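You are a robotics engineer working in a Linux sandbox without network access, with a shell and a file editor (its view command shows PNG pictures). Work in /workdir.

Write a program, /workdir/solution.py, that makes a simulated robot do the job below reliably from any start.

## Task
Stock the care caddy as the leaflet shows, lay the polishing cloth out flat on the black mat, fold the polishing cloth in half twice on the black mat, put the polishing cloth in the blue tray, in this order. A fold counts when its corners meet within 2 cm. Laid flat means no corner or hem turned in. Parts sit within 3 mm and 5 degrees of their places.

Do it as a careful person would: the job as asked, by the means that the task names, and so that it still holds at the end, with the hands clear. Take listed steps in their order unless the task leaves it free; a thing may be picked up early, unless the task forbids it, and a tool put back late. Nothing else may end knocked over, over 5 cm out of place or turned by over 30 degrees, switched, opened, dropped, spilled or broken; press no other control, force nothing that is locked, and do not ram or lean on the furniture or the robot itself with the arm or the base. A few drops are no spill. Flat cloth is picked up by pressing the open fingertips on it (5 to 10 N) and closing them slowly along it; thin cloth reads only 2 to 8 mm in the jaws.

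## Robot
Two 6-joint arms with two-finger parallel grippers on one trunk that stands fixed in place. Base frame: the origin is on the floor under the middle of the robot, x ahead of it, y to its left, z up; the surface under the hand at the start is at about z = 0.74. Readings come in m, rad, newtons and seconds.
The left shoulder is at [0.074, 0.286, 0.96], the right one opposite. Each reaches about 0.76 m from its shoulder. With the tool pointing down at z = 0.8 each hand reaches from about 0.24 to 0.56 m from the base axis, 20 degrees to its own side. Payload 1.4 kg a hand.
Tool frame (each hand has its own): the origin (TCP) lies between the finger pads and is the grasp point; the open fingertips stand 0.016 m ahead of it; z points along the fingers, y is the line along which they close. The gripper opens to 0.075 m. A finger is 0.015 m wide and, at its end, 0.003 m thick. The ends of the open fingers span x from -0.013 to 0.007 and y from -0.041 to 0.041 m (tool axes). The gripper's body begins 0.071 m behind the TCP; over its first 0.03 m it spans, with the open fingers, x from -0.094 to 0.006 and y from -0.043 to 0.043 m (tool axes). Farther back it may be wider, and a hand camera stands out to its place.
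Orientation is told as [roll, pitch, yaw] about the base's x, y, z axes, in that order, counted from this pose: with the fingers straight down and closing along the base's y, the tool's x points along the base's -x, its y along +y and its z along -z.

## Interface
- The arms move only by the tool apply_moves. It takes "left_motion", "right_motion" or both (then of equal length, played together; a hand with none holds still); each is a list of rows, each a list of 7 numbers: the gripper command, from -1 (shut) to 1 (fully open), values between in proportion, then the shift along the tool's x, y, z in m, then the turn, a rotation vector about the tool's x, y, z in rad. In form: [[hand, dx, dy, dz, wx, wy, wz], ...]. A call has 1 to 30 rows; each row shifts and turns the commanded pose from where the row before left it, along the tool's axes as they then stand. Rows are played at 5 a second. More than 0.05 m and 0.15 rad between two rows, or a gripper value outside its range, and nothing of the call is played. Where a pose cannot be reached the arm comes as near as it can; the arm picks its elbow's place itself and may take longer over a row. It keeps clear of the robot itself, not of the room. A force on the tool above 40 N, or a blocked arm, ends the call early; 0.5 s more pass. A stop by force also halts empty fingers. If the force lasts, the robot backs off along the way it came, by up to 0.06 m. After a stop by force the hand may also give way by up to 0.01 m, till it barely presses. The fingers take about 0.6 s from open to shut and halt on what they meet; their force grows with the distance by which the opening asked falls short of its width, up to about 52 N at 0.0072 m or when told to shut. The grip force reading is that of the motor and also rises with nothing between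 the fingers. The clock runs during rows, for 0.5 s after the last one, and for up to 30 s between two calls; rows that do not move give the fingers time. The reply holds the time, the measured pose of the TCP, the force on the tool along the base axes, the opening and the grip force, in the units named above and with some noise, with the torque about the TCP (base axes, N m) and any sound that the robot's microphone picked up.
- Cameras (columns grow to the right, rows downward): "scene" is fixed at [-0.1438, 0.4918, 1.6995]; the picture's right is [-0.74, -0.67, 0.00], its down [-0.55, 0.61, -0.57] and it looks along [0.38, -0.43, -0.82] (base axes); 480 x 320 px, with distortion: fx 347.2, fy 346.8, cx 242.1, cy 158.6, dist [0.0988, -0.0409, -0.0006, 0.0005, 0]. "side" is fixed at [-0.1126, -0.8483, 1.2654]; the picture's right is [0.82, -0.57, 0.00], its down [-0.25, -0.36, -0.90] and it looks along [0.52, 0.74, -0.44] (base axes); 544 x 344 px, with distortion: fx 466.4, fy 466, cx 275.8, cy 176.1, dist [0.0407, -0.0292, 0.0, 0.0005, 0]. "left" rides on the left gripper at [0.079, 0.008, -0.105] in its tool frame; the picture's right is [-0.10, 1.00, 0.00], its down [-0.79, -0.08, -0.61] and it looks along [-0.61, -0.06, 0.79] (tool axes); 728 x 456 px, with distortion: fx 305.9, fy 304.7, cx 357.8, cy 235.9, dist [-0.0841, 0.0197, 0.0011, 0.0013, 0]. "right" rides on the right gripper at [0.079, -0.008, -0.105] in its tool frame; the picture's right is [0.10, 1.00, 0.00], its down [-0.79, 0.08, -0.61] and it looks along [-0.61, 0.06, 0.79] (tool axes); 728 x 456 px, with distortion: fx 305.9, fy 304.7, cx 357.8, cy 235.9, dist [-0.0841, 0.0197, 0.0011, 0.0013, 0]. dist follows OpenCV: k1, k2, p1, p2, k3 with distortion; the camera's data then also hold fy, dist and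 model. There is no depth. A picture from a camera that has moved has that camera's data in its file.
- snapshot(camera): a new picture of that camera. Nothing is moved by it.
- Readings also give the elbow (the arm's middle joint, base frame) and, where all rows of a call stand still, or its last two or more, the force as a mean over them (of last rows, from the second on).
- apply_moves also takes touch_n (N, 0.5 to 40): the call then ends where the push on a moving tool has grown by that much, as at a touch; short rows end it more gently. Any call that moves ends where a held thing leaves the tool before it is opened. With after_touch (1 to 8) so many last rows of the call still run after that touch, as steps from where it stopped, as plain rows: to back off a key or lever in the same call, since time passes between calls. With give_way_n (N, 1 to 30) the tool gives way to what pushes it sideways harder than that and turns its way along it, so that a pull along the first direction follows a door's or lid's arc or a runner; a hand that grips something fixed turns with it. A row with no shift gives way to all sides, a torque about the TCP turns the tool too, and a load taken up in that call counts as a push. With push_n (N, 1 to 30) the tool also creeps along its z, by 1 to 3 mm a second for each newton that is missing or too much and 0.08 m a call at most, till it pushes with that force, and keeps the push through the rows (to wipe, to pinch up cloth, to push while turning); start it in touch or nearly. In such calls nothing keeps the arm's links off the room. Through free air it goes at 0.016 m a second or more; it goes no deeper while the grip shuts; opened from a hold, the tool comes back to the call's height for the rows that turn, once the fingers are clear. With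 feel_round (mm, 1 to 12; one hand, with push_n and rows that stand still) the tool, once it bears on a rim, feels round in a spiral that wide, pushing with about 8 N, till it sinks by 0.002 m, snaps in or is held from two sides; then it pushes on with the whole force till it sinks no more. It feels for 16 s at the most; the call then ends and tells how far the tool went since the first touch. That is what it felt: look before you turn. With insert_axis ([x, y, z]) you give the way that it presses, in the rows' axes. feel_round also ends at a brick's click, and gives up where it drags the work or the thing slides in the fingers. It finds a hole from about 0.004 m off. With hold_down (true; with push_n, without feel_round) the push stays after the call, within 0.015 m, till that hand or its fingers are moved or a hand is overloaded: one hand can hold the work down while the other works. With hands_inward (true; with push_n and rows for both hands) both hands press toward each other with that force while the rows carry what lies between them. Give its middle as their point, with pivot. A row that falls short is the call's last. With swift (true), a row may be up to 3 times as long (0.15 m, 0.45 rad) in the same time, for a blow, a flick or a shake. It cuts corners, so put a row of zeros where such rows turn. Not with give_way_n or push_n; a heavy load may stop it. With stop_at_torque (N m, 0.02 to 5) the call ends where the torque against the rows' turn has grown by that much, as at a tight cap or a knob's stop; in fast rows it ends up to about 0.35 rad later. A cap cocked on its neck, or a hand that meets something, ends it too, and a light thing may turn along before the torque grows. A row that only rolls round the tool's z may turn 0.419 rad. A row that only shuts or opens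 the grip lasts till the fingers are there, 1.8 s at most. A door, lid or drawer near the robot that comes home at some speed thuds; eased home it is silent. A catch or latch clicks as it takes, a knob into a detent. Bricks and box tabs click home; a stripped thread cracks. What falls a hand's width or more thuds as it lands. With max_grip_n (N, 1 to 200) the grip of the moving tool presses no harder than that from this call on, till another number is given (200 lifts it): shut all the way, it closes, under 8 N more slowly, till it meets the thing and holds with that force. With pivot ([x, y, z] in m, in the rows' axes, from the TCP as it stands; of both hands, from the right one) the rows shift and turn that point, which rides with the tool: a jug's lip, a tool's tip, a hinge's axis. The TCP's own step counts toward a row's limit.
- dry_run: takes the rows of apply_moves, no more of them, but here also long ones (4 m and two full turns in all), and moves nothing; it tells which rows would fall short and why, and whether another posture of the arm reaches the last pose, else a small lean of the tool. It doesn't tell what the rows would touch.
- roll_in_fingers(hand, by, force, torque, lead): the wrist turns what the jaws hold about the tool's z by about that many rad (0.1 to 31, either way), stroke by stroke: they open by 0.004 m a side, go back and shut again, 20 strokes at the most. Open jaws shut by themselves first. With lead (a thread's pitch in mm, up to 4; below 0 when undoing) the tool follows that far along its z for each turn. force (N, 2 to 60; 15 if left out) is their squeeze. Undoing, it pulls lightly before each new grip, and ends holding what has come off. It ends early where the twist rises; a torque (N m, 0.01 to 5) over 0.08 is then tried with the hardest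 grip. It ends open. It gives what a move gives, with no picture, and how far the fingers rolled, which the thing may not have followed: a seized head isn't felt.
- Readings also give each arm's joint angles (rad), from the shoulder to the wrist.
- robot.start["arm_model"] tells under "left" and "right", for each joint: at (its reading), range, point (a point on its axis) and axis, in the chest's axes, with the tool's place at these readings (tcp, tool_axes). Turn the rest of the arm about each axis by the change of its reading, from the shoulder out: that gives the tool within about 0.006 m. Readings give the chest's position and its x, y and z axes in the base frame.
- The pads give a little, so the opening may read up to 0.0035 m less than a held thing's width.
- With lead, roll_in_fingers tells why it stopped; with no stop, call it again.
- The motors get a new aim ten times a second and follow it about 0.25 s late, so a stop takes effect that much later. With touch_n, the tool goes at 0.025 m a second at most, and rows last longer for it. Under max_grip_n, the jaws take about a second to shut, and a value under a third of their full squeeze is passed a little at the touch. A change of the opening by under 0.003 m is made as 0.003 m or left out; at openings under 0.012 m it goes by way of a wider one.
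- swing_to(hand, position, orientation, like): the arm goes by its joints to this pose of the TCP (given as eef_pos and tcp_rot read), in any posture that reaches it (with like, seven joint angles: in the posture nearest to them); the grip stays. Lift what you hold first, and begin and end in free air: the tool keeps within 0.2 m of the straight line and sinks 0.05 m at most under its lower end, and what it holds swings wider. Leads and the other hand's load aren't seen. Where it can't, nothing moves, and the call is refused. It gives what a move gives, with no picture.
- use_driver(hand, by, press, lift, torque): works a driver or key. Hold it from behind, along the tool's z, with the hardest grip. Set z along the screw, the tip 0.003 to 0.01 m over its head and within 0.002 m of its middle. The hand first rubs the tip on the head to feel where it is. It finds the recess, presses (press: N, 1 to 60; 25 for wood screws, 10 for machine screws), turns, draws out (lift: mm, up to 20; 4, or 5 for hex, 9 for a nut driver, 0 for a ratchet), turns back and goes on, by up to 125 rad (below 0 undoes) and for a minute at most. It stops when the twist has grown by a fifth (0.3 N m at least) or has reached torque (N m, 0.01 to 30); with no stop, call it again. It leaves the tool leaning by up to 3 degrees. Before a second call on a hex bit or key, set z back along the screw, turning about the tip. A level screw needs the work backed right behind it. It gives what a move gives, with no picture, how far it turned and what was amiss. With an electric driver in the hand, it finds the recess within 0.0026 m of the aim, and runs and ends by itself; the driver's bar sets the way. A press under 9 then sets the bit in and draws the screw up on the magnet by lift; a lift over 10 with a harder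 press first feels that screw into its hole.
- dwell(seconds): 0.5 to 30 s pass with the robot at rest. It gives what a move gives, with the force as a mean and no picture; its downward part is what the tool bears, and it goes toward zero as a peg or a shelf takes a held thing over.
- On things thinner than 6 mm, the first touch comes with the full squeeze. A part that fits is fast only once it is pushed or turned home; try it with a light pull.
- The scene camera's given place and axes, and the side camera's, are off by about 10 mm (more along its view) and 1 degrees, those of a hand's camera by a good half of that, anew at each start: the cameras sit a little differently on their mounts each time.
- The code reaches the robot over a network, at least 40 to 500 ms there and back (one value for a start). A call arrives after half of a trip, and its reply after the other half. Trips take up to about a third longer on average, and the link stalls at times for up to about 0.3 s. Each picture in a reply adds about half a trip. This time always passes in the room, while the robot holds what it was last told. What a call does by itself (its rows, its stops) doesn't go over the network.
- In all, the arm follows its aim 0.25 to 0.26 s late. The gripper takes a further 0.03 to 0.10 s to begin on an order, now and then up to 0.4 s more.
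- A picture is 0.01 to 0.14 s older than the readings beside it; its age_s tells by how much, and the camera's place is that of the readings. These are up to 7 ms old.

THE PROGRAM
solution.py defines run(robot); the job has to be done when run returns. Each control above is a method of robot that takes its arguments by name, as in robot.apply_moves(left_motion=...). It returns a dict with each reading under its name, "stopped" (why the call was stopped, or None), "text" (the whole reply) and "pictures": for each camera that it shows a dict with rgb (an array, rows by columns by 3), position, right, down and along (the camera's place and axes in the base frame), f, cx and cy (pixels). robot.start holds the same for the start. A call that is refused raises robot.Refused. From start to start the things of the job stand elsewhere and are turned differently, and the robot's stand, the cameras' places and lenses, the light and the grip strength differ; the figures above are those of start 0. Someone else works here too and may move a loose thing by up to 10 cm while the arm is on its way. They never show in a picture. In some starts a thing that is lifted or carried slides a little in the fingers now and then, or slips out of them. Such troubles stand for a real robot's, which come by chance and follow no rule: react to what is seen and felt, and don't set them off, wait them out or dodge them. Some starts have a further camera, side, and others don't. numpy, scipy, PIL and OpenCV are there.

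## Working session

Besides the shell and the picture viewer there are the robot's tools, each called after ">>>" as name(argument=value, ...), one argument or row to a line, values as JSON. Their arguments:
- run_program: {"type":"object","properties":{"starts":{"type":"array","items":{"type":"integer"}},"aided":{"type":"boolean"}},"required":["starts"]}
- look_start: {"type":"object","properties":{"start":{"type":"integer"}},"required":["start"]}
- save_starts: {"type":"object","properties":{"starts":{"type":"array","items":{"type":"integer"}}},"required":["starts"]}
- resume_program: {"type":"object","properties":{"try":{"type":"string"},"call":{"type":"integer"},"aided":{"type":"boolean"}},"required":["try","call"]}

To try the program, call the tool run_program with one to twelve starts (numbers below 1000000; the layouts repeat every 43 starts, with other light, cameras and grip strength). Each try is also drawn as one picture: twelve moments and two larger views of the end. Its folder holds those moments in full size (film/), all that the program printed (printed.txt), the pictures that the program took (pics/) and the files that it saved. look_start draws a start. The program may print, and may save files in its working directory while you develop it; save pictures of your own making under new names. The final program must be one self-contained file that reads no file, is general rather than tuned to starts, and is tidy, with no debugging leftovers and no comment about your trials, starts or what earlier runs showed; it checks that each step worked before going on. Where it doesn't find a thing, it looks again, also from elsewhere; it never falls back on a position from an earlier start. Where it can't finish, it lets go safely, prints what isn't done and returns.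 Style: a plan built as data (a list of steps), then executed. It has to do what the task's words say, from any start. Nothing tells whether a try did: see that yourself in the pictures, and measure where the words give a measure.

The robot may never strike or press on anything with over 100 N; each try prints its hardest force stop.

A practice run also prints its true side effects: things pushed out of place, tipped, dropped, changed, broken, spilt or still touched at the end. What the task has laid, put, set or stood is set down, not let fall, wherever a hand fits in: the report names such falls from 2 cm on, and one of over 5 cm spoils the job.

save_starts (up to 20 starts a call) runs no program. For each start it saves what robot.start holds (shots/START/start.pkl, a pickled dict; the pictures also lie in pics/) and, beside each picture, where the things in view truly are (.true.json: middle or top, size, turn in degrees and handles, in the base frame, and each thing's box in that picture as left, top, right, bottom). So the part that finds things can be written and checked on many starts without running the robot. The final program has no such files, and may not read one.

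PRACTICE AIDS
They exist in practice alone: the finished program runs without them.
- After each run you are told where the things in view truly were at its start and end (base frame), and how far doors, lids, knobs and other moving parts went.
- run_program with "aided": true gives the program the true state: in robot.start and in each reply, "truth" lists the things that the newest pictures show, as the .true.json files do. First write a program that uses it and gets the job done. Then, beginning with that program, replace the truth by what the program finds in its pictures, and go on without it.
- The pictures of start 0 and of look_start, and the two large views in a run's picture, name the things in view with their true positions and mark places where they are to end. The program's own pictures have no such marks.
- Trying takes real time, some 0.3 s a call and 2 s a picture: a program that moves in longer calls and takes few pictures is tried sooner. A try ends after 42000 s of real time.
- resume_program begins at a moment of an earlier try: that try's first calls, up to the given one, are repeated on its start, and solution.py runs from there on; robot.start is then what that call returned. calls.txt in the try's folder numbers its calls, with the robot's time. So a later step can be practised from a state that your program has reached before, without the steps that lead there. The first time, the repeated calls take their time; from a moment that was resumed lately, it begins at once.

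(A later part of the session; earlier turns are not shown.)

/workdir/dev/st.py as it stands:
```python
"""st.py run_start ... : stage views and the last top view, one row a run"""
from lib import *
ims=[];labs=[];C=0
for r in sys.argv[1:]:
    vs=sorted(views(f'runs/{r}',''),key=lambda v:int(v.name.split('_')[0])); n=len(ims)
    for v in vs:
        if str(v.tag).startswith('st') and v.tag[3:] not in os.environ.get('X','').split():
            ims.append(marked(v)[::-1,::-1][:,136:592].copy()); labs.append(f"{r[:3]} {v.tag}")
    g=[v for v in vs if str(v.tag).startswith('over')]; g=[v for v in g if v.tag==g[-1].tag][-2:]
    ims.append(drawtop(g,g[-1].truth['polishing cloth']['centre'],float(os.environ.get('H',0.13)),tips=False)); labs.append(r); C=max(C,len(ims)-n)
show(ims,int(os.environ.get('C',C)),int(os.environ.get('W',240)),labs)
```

>>> resume_program(
  try="153_start5",
  call=146,
  aided=true,
)

```text
start 5: the program ran to its end; ended at 342 s after 41 calls; force stops 0; side effects: none; picture: runs/158_start5/film.png
truly, at the start (base frame, m): floor oil bottle middle [0.219, -0.456, 0.79], turned -174.0 degrees; beeswax jar middle [0.288, -0.432, 0.76], turned 9.0 degrees; felt buffer middle [0.3, -0.551, 0.764], turned -9.0 degrees; light stain pot middle [0.24, -0.352, 0.763], turned -49.0 degrees; dark stain pot middle [0.279, -0.297, 0.763], turned -172.0 degrees; polishing cloth middle [0.47, 0.301, 0.76], its own corners [[0.431, 0.285, 0.741], [0.487, 0.192, 0.741], [0.421, 0.252, 0.747], [0.538, 0.385, 0.743]], 22% lying open; black mat top [0.353, -0.07, 0.744], turned -90.0 degrees; tray top [0.283, 0.285, 0.744], turned -92.0 degrees; care caddy middle [0.423, -0.395, 0.753], turned -90.0 degrees; blue tray middle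 [0.283, 0.285, 0.75], turned -92.0 degrees; leaflet middle [0.679, -0.193, 0.873], turned -100.0 degrees
truly, at the end (base frame, m): floor oil bottle middle [0.219, -0.456, 0.79], turned -174.0 degrees; beeswax jar middle [0.288, -0.432, 0.76], turned 9.0 degrees; felt buffer middle [0.3, -0.551, 0.764], turned -9.0 degrees; light stain pot middle [0.24, -0.352, 0.763], turned -49.0 degrees; dark stain pot middle [0.279, -0.297, 0.763], turned -172.0 degrees; polishing cloth middle [0.369, 0.033, 0.749], its own corners [[0.405, -0.067, 0.749], [0.426, -0.036, 0.747], [0.428, -0.025, 0.745], [0.408, -0.064, 0.751]], 29% lying open; black mat top [0.353, -0.07, 0.744], turned -90.0 degrees; tray top [0.283, 0.285, 0.744], turned -92.0 degrees; blue tray middle [0.283, 0.285, 0.75], turned -92.0 degrees; care caddy middle [0.423, -0.395, 0.753], turned -90.0 degrees
```

```bash
cd /workdir; cut -c1-260 runs/158_start5/log.txt; X="measure aim" C=4 W=330 H=0.14 ./py dev/st.py 158_start5
```

```text
[149 t273.8 r8] STATE Fr open 0.52 area 0.0424 sides [146,290,143,290] fill 0.980 dent 1 yaw -0 box [148,292] mat 1 MEET {21:9,30:2} z [7,1,3,9] xy [[53,-148],[63,137],[54,137],[52,-149]]
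[151 t280.0 r15]    middle [-1,7,0]
[154 t284.7 r23]    touch [6,3,2] edge -7 slope 0.008 F [-2.3   1.29  1.7 ]
[161 t293.7 r63]    ST pressed 0:[-21,-150,8] 1:[-9,132,1] 2:[-17,133,3] 3:[-22,-151,9] z 5 w [379] top 13 F [-2.  1.  5.]
[161 t293.7 r63]    at [-1,-4,1]
[164 t299.0 r93]    ST far 0:[-5,-142,6] 1:[9,108,1] 2:[2,111,2] 3:[-7,-143,8] z 20 w [20] top 31 F [ 0. -0. -1.]
[165 t302.8 r117] CK
[167 t307.0 r140]    middle [1,8,0]
[177 t321.0 r231]    ST pinched 0:[110,-141,6] 1:[134,93,1] 2:[128,97,2] 3:[111,-139,8] z 18 w [22] top 32 F [ 1.  0. -0.]
[177 t321.0 r231]    hands [128,-4,3]
[177 t321.0 r231]     left [0, 0, 0, 0, 0, 0, 0, 0, 0]
[177 t321.0 r231]     right [0, 0, 0, 6, 11, 11, 10, 8, 7]
[179 t324.3 r257]    ST lay3 0:[99,-40,35] 1:[121,-22,61] 2:[111,-16,58] 3:[105,-45,45] z 175 w [22] top 185 F [ 0. -0. -1.]
[181 t329.5 r295]    ST lay9 0:[99,-150,5] 1:[112,-116,3] 2:[112,-106,1] 3:[102,-146,6] z 15 w [22] top 27 F [-2. -2.  0.]
[187 t340.4 r343] STATE Gr open 0.29 area 0.0230 sides [151,166,146,145] fill 0.923 dent 6 yaw -15 box [153,163] mat 1 at [[-12,-19,5],[9,12,3],[11,23,1],[-9,-16,7]] MAX 48 xy 48
[187 t340.4 r343] END
```

View /workdir/view/a.png

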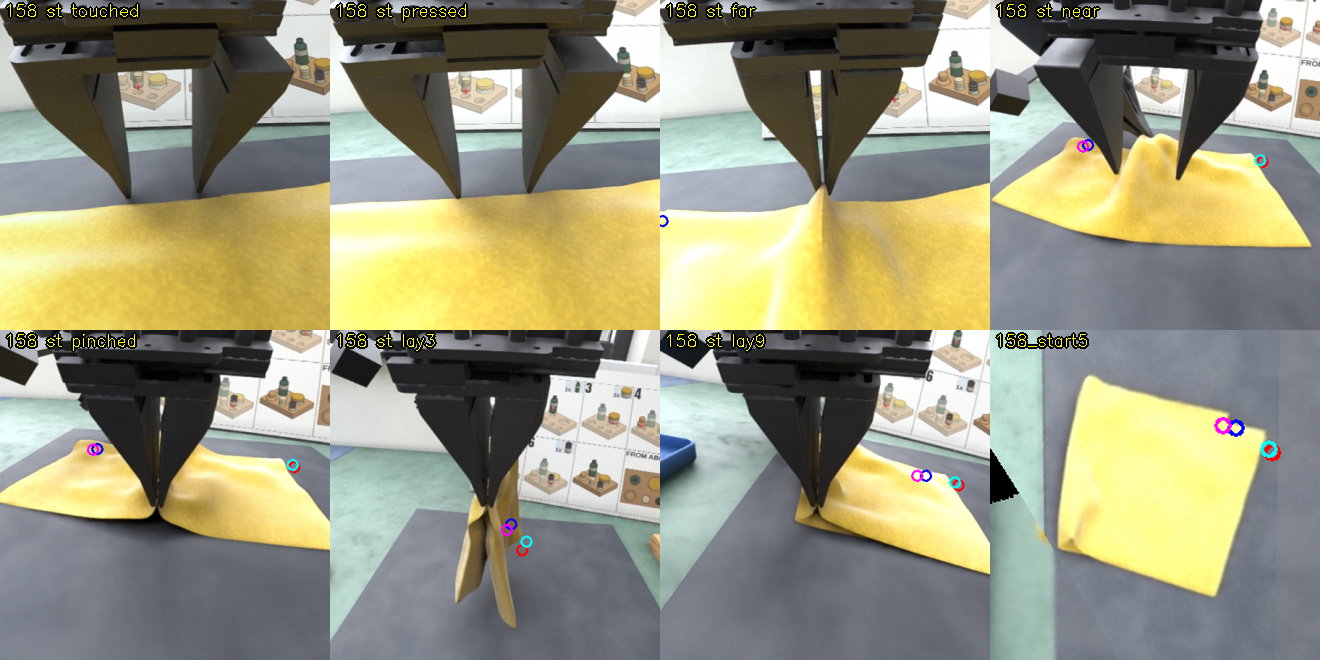

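```bash
cd /workdir && cat src/l_folding.py
```

```text
def rolled(axes, toward, roll):
    """These axes, tipped so that the fingers point that way by this angle, or by each of several."""
    return rot(np.multiply.outer(roll, np.cross(toward, UP))) @ axes


class Folding(Spreading):
    """Folding the flat cloth twice, and putting it away."""

    # The way of the fingers as they lay the doubled cloth down, as (distance before the end, height, roll).
    LAYING = [(0.215, 0.18, 0.35), (0.215, 0.14, 0.7), (0.13, 0.11, 0.7), (0.07, 0.07, 0.6), (0.03, 0.032, 0.5), (0.0, 0.012, 0.4)]
    HEMS, HEM_WIDTH, HEM_INSET = {"left": [2, 3], "right": [0, 1]}, 0.038, 0.017
    EDGE_ROLL, JAWS = 1.05, 0.045

    def is_halved(self):
        quad = self.quad
        return self.on_mat() and quad.fill > 0.93 and 0.13 < quad.box.min() < 0.156 and 0.275 < quad.size[1] < 0.3

    def is_bundle(self):
        """Whether the cloth has about the shape that two folds give it."""
        return 0.015 < self.seen.area < 0.024 and self.quad.fill > 0.78 and self.quad.box.max() < 0.18

    def is_quartered(self):
        return self.is_bundle() and self.on_mat() and self.quad.fill > 0.92 and self.quad.box.max() < 0.153

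    def in_tray_axes(self, points):
        return apply(inverse(level_frame(self.cell.tray.place)), points)[..., :2]

    def is_over_tray(self):
        return self.is_bundle() and np.abs(self.in_tray_axes(self.seen.middle)).max() < 0.07

    def is_in_tray(self):
        return self.is_bundle() and np.abs(self.in_tray_axes(self.seen.outline)).max() < Tray.half[0] + 0.003

    def edge_middle(self, side, near, inward):
        """The middle of the cloth's edge near a point, from a close picture."""
        cloth, across = self.close_up(side, near + 0.04 * inward, 0.2), np.cross(UP, inward)
        offsets = cloth.outline[cloth.free] - near
        depth, aside = offsets @ inward, offsets @ across
        edge = (np.abs(aside) < 0.045) & (np.abs(depth) < 0.045)
        start = np.median(depth[edge]) if edge.sum() > 10 else np.nan
        ends = [(np.abs(depth - start - 0.05) < 0.028) & (sign * aside > 0.03) for sign in (-1, 1)]
        if min(end.sum() for end in ends) < 15:
            raise Hindered("the cloth is not where it was seen")
        right, left = [np.polyfit(depth[end] - start, aside[end], 1)[1] for end in ends]
        return at_height(near + start * inward + (left + right) / 2 * across, MAT_Z)

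    def let_slip(self, sides, way, wipe=0.038):
        """Opens the fingers a little, and draws them off the cloth's edge so that they lay it flat."""
        self.cell.set_grips(dict.fromkeys(sides, grip_for(0.018)), 3)
        self.cell.shift(dict.fromkeys(sides, wipe * way), speed=0.06)
        self.lift_off(sides)

    def hem_tracks(self, side, hem):
        """Tracks on which a hand lifts the cloth by the middle of a side hem, and lays it down square to the robot."""
        cell, quad, sign = self.cell, self.quad, self.hands[side].sign
        inward = level(quad.yaw - sign * math.pi / 2)
        point = at_height(hem + self.HEM_INSET * inward, MAT_Z)
        end = np.array([max(self.middle[0] - 0.135, XE), self.best_place()[1] + sign * (apart(point, quad.middle) + 0.005), MAT_Z])
        stations = [(point + rise * UP, quad.yaw, 0.0) for rise in (0.07, 0.13, 0.18)]
        stations += [(end + [back, 0, rise], 0.0, roll) for back, rise, roll in self.LAYING]
        tracks = []
        for askew, lean in itertools.product((0.0, 0.2, 0.4), (0.15, 0.27, 0.0)):
            turn = -sign * (math.pi / 2 - askew)
            first = with_tips_at(point, tool_axes(quad.yaw + turn, lean))
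            if cell.room_at(side, first, self.HEM_WIDTH) > 0.002:
                poses = [cell.leaning(side, spot, rolled(tool_axes(yaw + turn, lean), level(0.0), roll), width=0.01) for spot, yaw, roll in stations]
                if not any(pose is None for pose in poses):
                    tracks.append(Track(side, Grasp(point, inward), 3 * askew + abs(lean - 0.15), [first] + poses))
        return tracks

    def pinch_hems(self, tracks):
        """Each hand pinches its hem in the middle; one that misses tries again."""
        self.hover({track.side: track.poses[0] for track in tracks}, self.HEM_WIDTH, 0.11)
        for _ in range(3):
            poses = {}
            for track in tracks:
                middle = self.edge_middle(track.side, track.grasp.point, track.grasp.inward)
                poses[track.side] = with_tips_at(middle + self.HEM_INSET * track.grasp.inward + SPARE * level(self.quad.yaw), track.poses[0][:3, :3])
            held = self.pinch(poses, self.HEM_WIDTH, self.FORCE, 0.022)
            tracks = [track for track in tracks if track.side not in held]
            if not tracks:
                return
            self.cell.move({track.side: self.cell.above(track.side, track.poses[0], 0.09) for track in tracks},
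                           {track.side: grip_for(self.HEM_WIDTH) for track in tracks}, rest=2)
        raise Hindered("the cloth did not come up in the fingers")

    def fold_once(self):
        """Both hands lift the cloth by the middles of its side hems, and lay it down with the fold toward the robot."""
        team = self.pick(self.teams({side: self.hem_tracks(side, self.quad.corners[self.HEMS[side]].mean(axis=0)) for side in SIDES}, 8))
        self.pinch_hems(team); stage(self, SIDES, 'pinched')
        spare = (apart(*[self.cell.tips(side) for side in SIDES]) - apart(*[track.grasp.point for track in team])) / 2
        ways = {track.side: [shifted(pose, -spare * track.grasp.inward) for pose in track.poses[1:]] for track in team}
        for a, b in itertools.pairwise([0] + STOPS + [9]): self.carry({s: w[a:b] for s, w in ways.items()}); stage(self, SIDES, f'lay{b}')
        self.let_slip(SIDES, level(math.pi))

    def tilted(self, points, inward, roll, leans=(0.17, 0.35, 0.0, 0.52, -0.17), width=0.02):
        """The left hand's axes, rolled toward inward by as nearly this much as it can, with which it can be at all these points."""
        changes, leans = np.radians(np.arange(-45, 61, 5)), np.array(leans)
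        axes = np.array([rolled(tool_axes(heading(inward) + math.pi / 2, lean), inward, roll + changes) for lean in leans])
        fitting = np.all([self.cell.room_at("left", with_tips_at(point, axes), width) > 0.003 for point in np.atleast_2d(points)], axis=0)
        if not fitting.any():
            raise Hindered("the hands cannot get at the cloth there")
        costs = np.abs(changes) + 0.6 * np.abs(leans - leans[0])[:, None]
        return axes[fitting][np.argmin(costs[fitting])]

    def sight_corner(self, side, i):
        """A corner of the cloth, as this hand's camera shows it from where it is."""
        near = self.quad.corners[i]
        corner = self.close_up(side, near, 0.12).corner(near, self.quad.inwards[i], 0.033)
        if corner is None:
            raise Hindered("the cloth is not where it was seen")
        say('   corner', i, I(corner - near), 'less truth', nearest_truth(corner))
        return at_height(corner, MAT_Z)

    @staticmethod
    def astride(edge, axes, width):
        """The pose with these axes whose lower fingertip is at this point."""
        return with_tips_at(edge - (width / 2 + 0.003) * axes[:, 1], axes)

    def lift_fold(self, ahead, inward):
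        """The right hand pinches the fold near the cloth's left end, and holds it up, leaning out of the left hand's way."""
        cell, yaw, offset = self.cell, heading(-inward), INSET * inward + 0.013 * ahead
        point = at_height(self.quad.corners[3] + offset, MAT_Z)
        axes = tool_axes(yaw, np.nan_to_num(self.on_table("right", point, [yaw], 0.036)[0], nan=0.7))
        self.hover({"right": with_tips_at(point, axes)}, 0.036, 0.09)
        if not self.pinch({"right": with_tips_at(self.sight_corner("right", 3) + offset, axes)}, 0.036, self.FORCE, 0.015):
            raise Hindered("the cloth did not come up in the fingers")
        stage(self, ['right'], 'pinched')
        cell.move({"right": with_tips_at(at_height(cell.tips("right"), MAT_Z + 0.045) + 0.008 * ahead, tool_axes(yaw, 0.75))}, speed=0.08, rest=1)

    def take_corner(self, ahead, inward, lean):
        """The left hand's lower finger goes under the lifted edge and along it to the far corner, where the hand shuts on both layers."""
        cell, near = self.cell, at_height(self.quad.corners[2], MAT_Z + 0.005)
        leans = lean + np.array([0, -0.17, 0.17, -0.35])
        axes = self.tilted([near - back * ahead + depth * inward + 0.022 * UP for back in (0.03, 0.08) for depth in (-0.01, 0.035)], inward, self.EDGE_ROLL, leans, self.JAWS)
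        cell.travel({"left": self.astride(near - 0.02 * ahead - 0.035 * inward + 0.085 * UP, axes, self.JAWS)}, {"left": self.JAWS}, rest=1)
        tag('st lifted'); corner = self.tip_in(self.close_up("left", near), near, ahead - inward); tag('do')
        say('   tip', I(corner - near), 'less truth', nearest_truth(corner), 'axes', axes[:, 2].round(2))
        edge = at_height(corner, MAT_Z + 0.004) - BESIDE * ahead
        entry = edge - ((edge - cell.tips("right")) @ ahead - 0.04) * ahead
        cell.move({"left": [self.astride(entry - 0.03 * inward + rise * UP, axes, self.JAWS) for rise in (0.04, 0.002)]}, speed=0.12, rest=1)
        cell.move({"left": [self.astride(point + DEEP * inward, axes, self.JAWS) for point in (entry, edge + 0.004 * UP)]}, speed=0.06, rest=1)
        cell.set_grips({"left": -1.0}, 6); stage(self, ['left'], 'taken')
        return edge

    @staticmethod
    def arc(hinge, inward, reach, degrees):
        """Points on the way of a flap's end round its hinge, low enough to leave the rest of the cloth lying."""
        angles = np.radians(degrees)[:, None]
        return hinge + reach * (0.6 * np.sin(angles) * UP - np.cos(angles) * (1 - 0.12 * np.sin(np.minimum(2 * angles, math.pi)) ** 2) * inward)

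    def turn_flap(self, hinge, ahead, inward, lean):
        """Both hands, leaning apart, carry the flap over by its corners; then the right one lets go."""
        cell = self.cell
        far = self.arc(hinge, inward, 0.126, [25, 45, 65, 85, 105, LAST])
        near = self.arc(at_height(cell.tips("right"), MAT_Z + 0.012) + (0.142 - INSET) * inward - BACK * ahead, inward, 0.128 - INSET, [28, 45, 65, 90, 115, LAST + 15])
        self.carry({"left": [with_tips_at(point, self.tilted(point, inward, roll, lean + np.array([0, -0.17, 0.17])))
                             for point, roll in zip(far, (0.95, 0.8, 0.7, 0.7, 0.7, 0.7))],
                    "right": [with_tips_at(point, tool_axes(heading(-inward), LEANS)) for point in near]}, 0.1)
        stage(self, ['right'], 'over')
        cell.set_grips({"right": grip_for(0.04)}, 3)
        cell.shift({"right": 0.08 * inward + 0.02 * UP}, speed=0.1, persist=True)
        stage(self, ['right'], 'unrolled')
        cell.travel({"right": cell.home("right")})
        if not self.holds("left"):
            raise Hindered("the cloth's edge did not come between the fingers")

    def fold_again(self):
        """Both hands turn the halved cloth's left half over onto the other, like a page."""
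        ahead, inward = level(self.quad.yaw), level(self.quad.yaw - math.pi / 2)
        landing = 0.014 * UP - (BESIDE + SHRINK) * ahead - SHORT * inward
        axes = self.tilted(at_height(self.quad.corners[1], MAT_Z) + landing + 0.012 * inward, inward, ROLL)
        lean = math.asin(axes[:, 2] @ ahead)
        self.lift_fold(ahead, inward)
        hinge = self.take_corner(ahead, inward, lean) + 0.139 * inward
        self.mem = dict(hinge=hinge, axes=axes, ahead=ahead, inward=inward, lean=lean); checkpoint(self.cell, self); del self.mem
        self.finish(hinge, landing, axes, ahead, inward, lean)

    def finish(self, hinge, landing, axes, ahead, inward, lean):
        self.turn_flap(hinge, ahead, inward, lean)
        self.carry({"left": [with_tips_at(self.cell.tips("left"), axes)]}); stage(self, ["left"], 'top')
        end = self.sight_corner("left", 1) + landing
        self.carry({"left": [with_tips_at(end + rise * UP - back * inward, axes) for back, rise in ((0.012, 0.025), (0.003, 0.01), (0, 0))]}, 0.1)
        self.cell.rig.trim(["left"]); stage(self, ["left"], 'placed')
        release(self, ahead, inward)

    def take_edge(self, edge, inward):
        """Slides the left hand's lower finger under the folded cloth's rounded edge, while the other comes straight down on it."""
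        cell = self.cell
        axes = self.tilted([edge + depth * inward + 0.022 * UP for depth in (-0.01, 0.025)], inward, self.EDGE_ROLL, width=self.JAWS)
        over, before = [self.astride(edge - back * inward + rise * UP, axes, self.JAWS) for back, rise in ((0.03, 0.04), (0.02, 0.0))]
        cell.travel({"left": over}, {"left": self.JAWS})
        cell.move({"left": before}, speed=0.12, rest=1)
        stage(self, ["left"], 'before')
        slant, widths = abs(axes[:, 1] @ inward), np.linspace(self.JAWS, 0, 8)
        poses = [self.astride(edge + (UNDER - STROKE * slant * width) * inward - 0.002 * UP, axes, width) for width in widths]
        cell.move({"left": poses[0]}, speed=0.06, rest=1); stage(self, ["left"], 'under')
        cell.rig.play({"left": [(cell.arms["left"].reading_for(pose), grip_for(width)) for pose, width in zip(poses, widths)]})
        cell.set_grips({"left": -1.0}); stage(self, ["left"], 'shut')
        if not self.holds("left"):
            cell.move({"left": over}, {"left": grip_for(self.JAWS)})
            raise Hindered("the cloth's edge did not come between the fingers")

    def find_tray(self):
        view = self.cell.look_at("left", self.cell.tray.place, 0.04, 0.26)
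        self.cell.tray = self.cell.find(Tray, "left", [view], ndimage.binary_dilation(view.cached(clothiness) > 0.7, iterations=4))
        return view

    def find_in_tray(self):
        view = self.find_tray()
        self.seen = self.look_round(at_height(self.cell.tray.place, MAT_Z), [view])
        if self.seen.area < 0.006 or not self.seen.free.all():
            return self.find()
        self.quad = Quad(self.seen)

    def centre_in_tray(self):
        middle = at_height(self.cell.tray.place, MAT_Z)
        off = (self.seen.middle - middle) * [1, 1, 0]
        self.drag(["left"], self.seen.middle - 0.035 * unit(off), -off)

    def put_away(self):
        """The left hand takes the folded cloth by its second fold, and draws it over the rim into the tray."""
        cell, quad = self.cell, self.quad
        self.find_tray()
        inward, beside = level(quad.yaw - math.pi / 2), (quad.corners[3] - quad.corners[2]) / 2
        point = at_height(quad.corners[2] + beside, MAT_Z + 0.01)
        self.hover({"left": with_tips_at(point, self.tilted(point, inward, 0.0))}, 0.07, 0.09)
        fold = self.sight_corner("left", 2) + beside
        along = level(wrap(cell.tray.place[2], math.pi / 2) + math.pi / 2)
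        end = at_height(cell.tray.place, MAT_Z) + 0.06 * along
        stations = [(fold + 0.02 * inward + 0.045 * UP, inward, 0.9)] + [(end - back * along + rise * UP, -along, roll) for back, rise, roll in (
            (0.15, 0.055, 0.6), (0.05, 0.05, 0.3), (0.0, 0.03, 0.2), (0.0, 0.018, 0.2))]
        way = [with_tips_at(point, self.tilted(point, toward, roll)) for point, toward, roll in stations]
        self.take_edge(fold, inward)
        self.carry({"left": way[:2]}, 0.1); stage(self, ["left"], 'rim')
        self.carry({"left": way[2:]}, 0.1); stage(self, ["left"], 'in')
        cell.set_grips({"left": grip_for(0.03)}, 3)
        self.lift_off(["left"])
```

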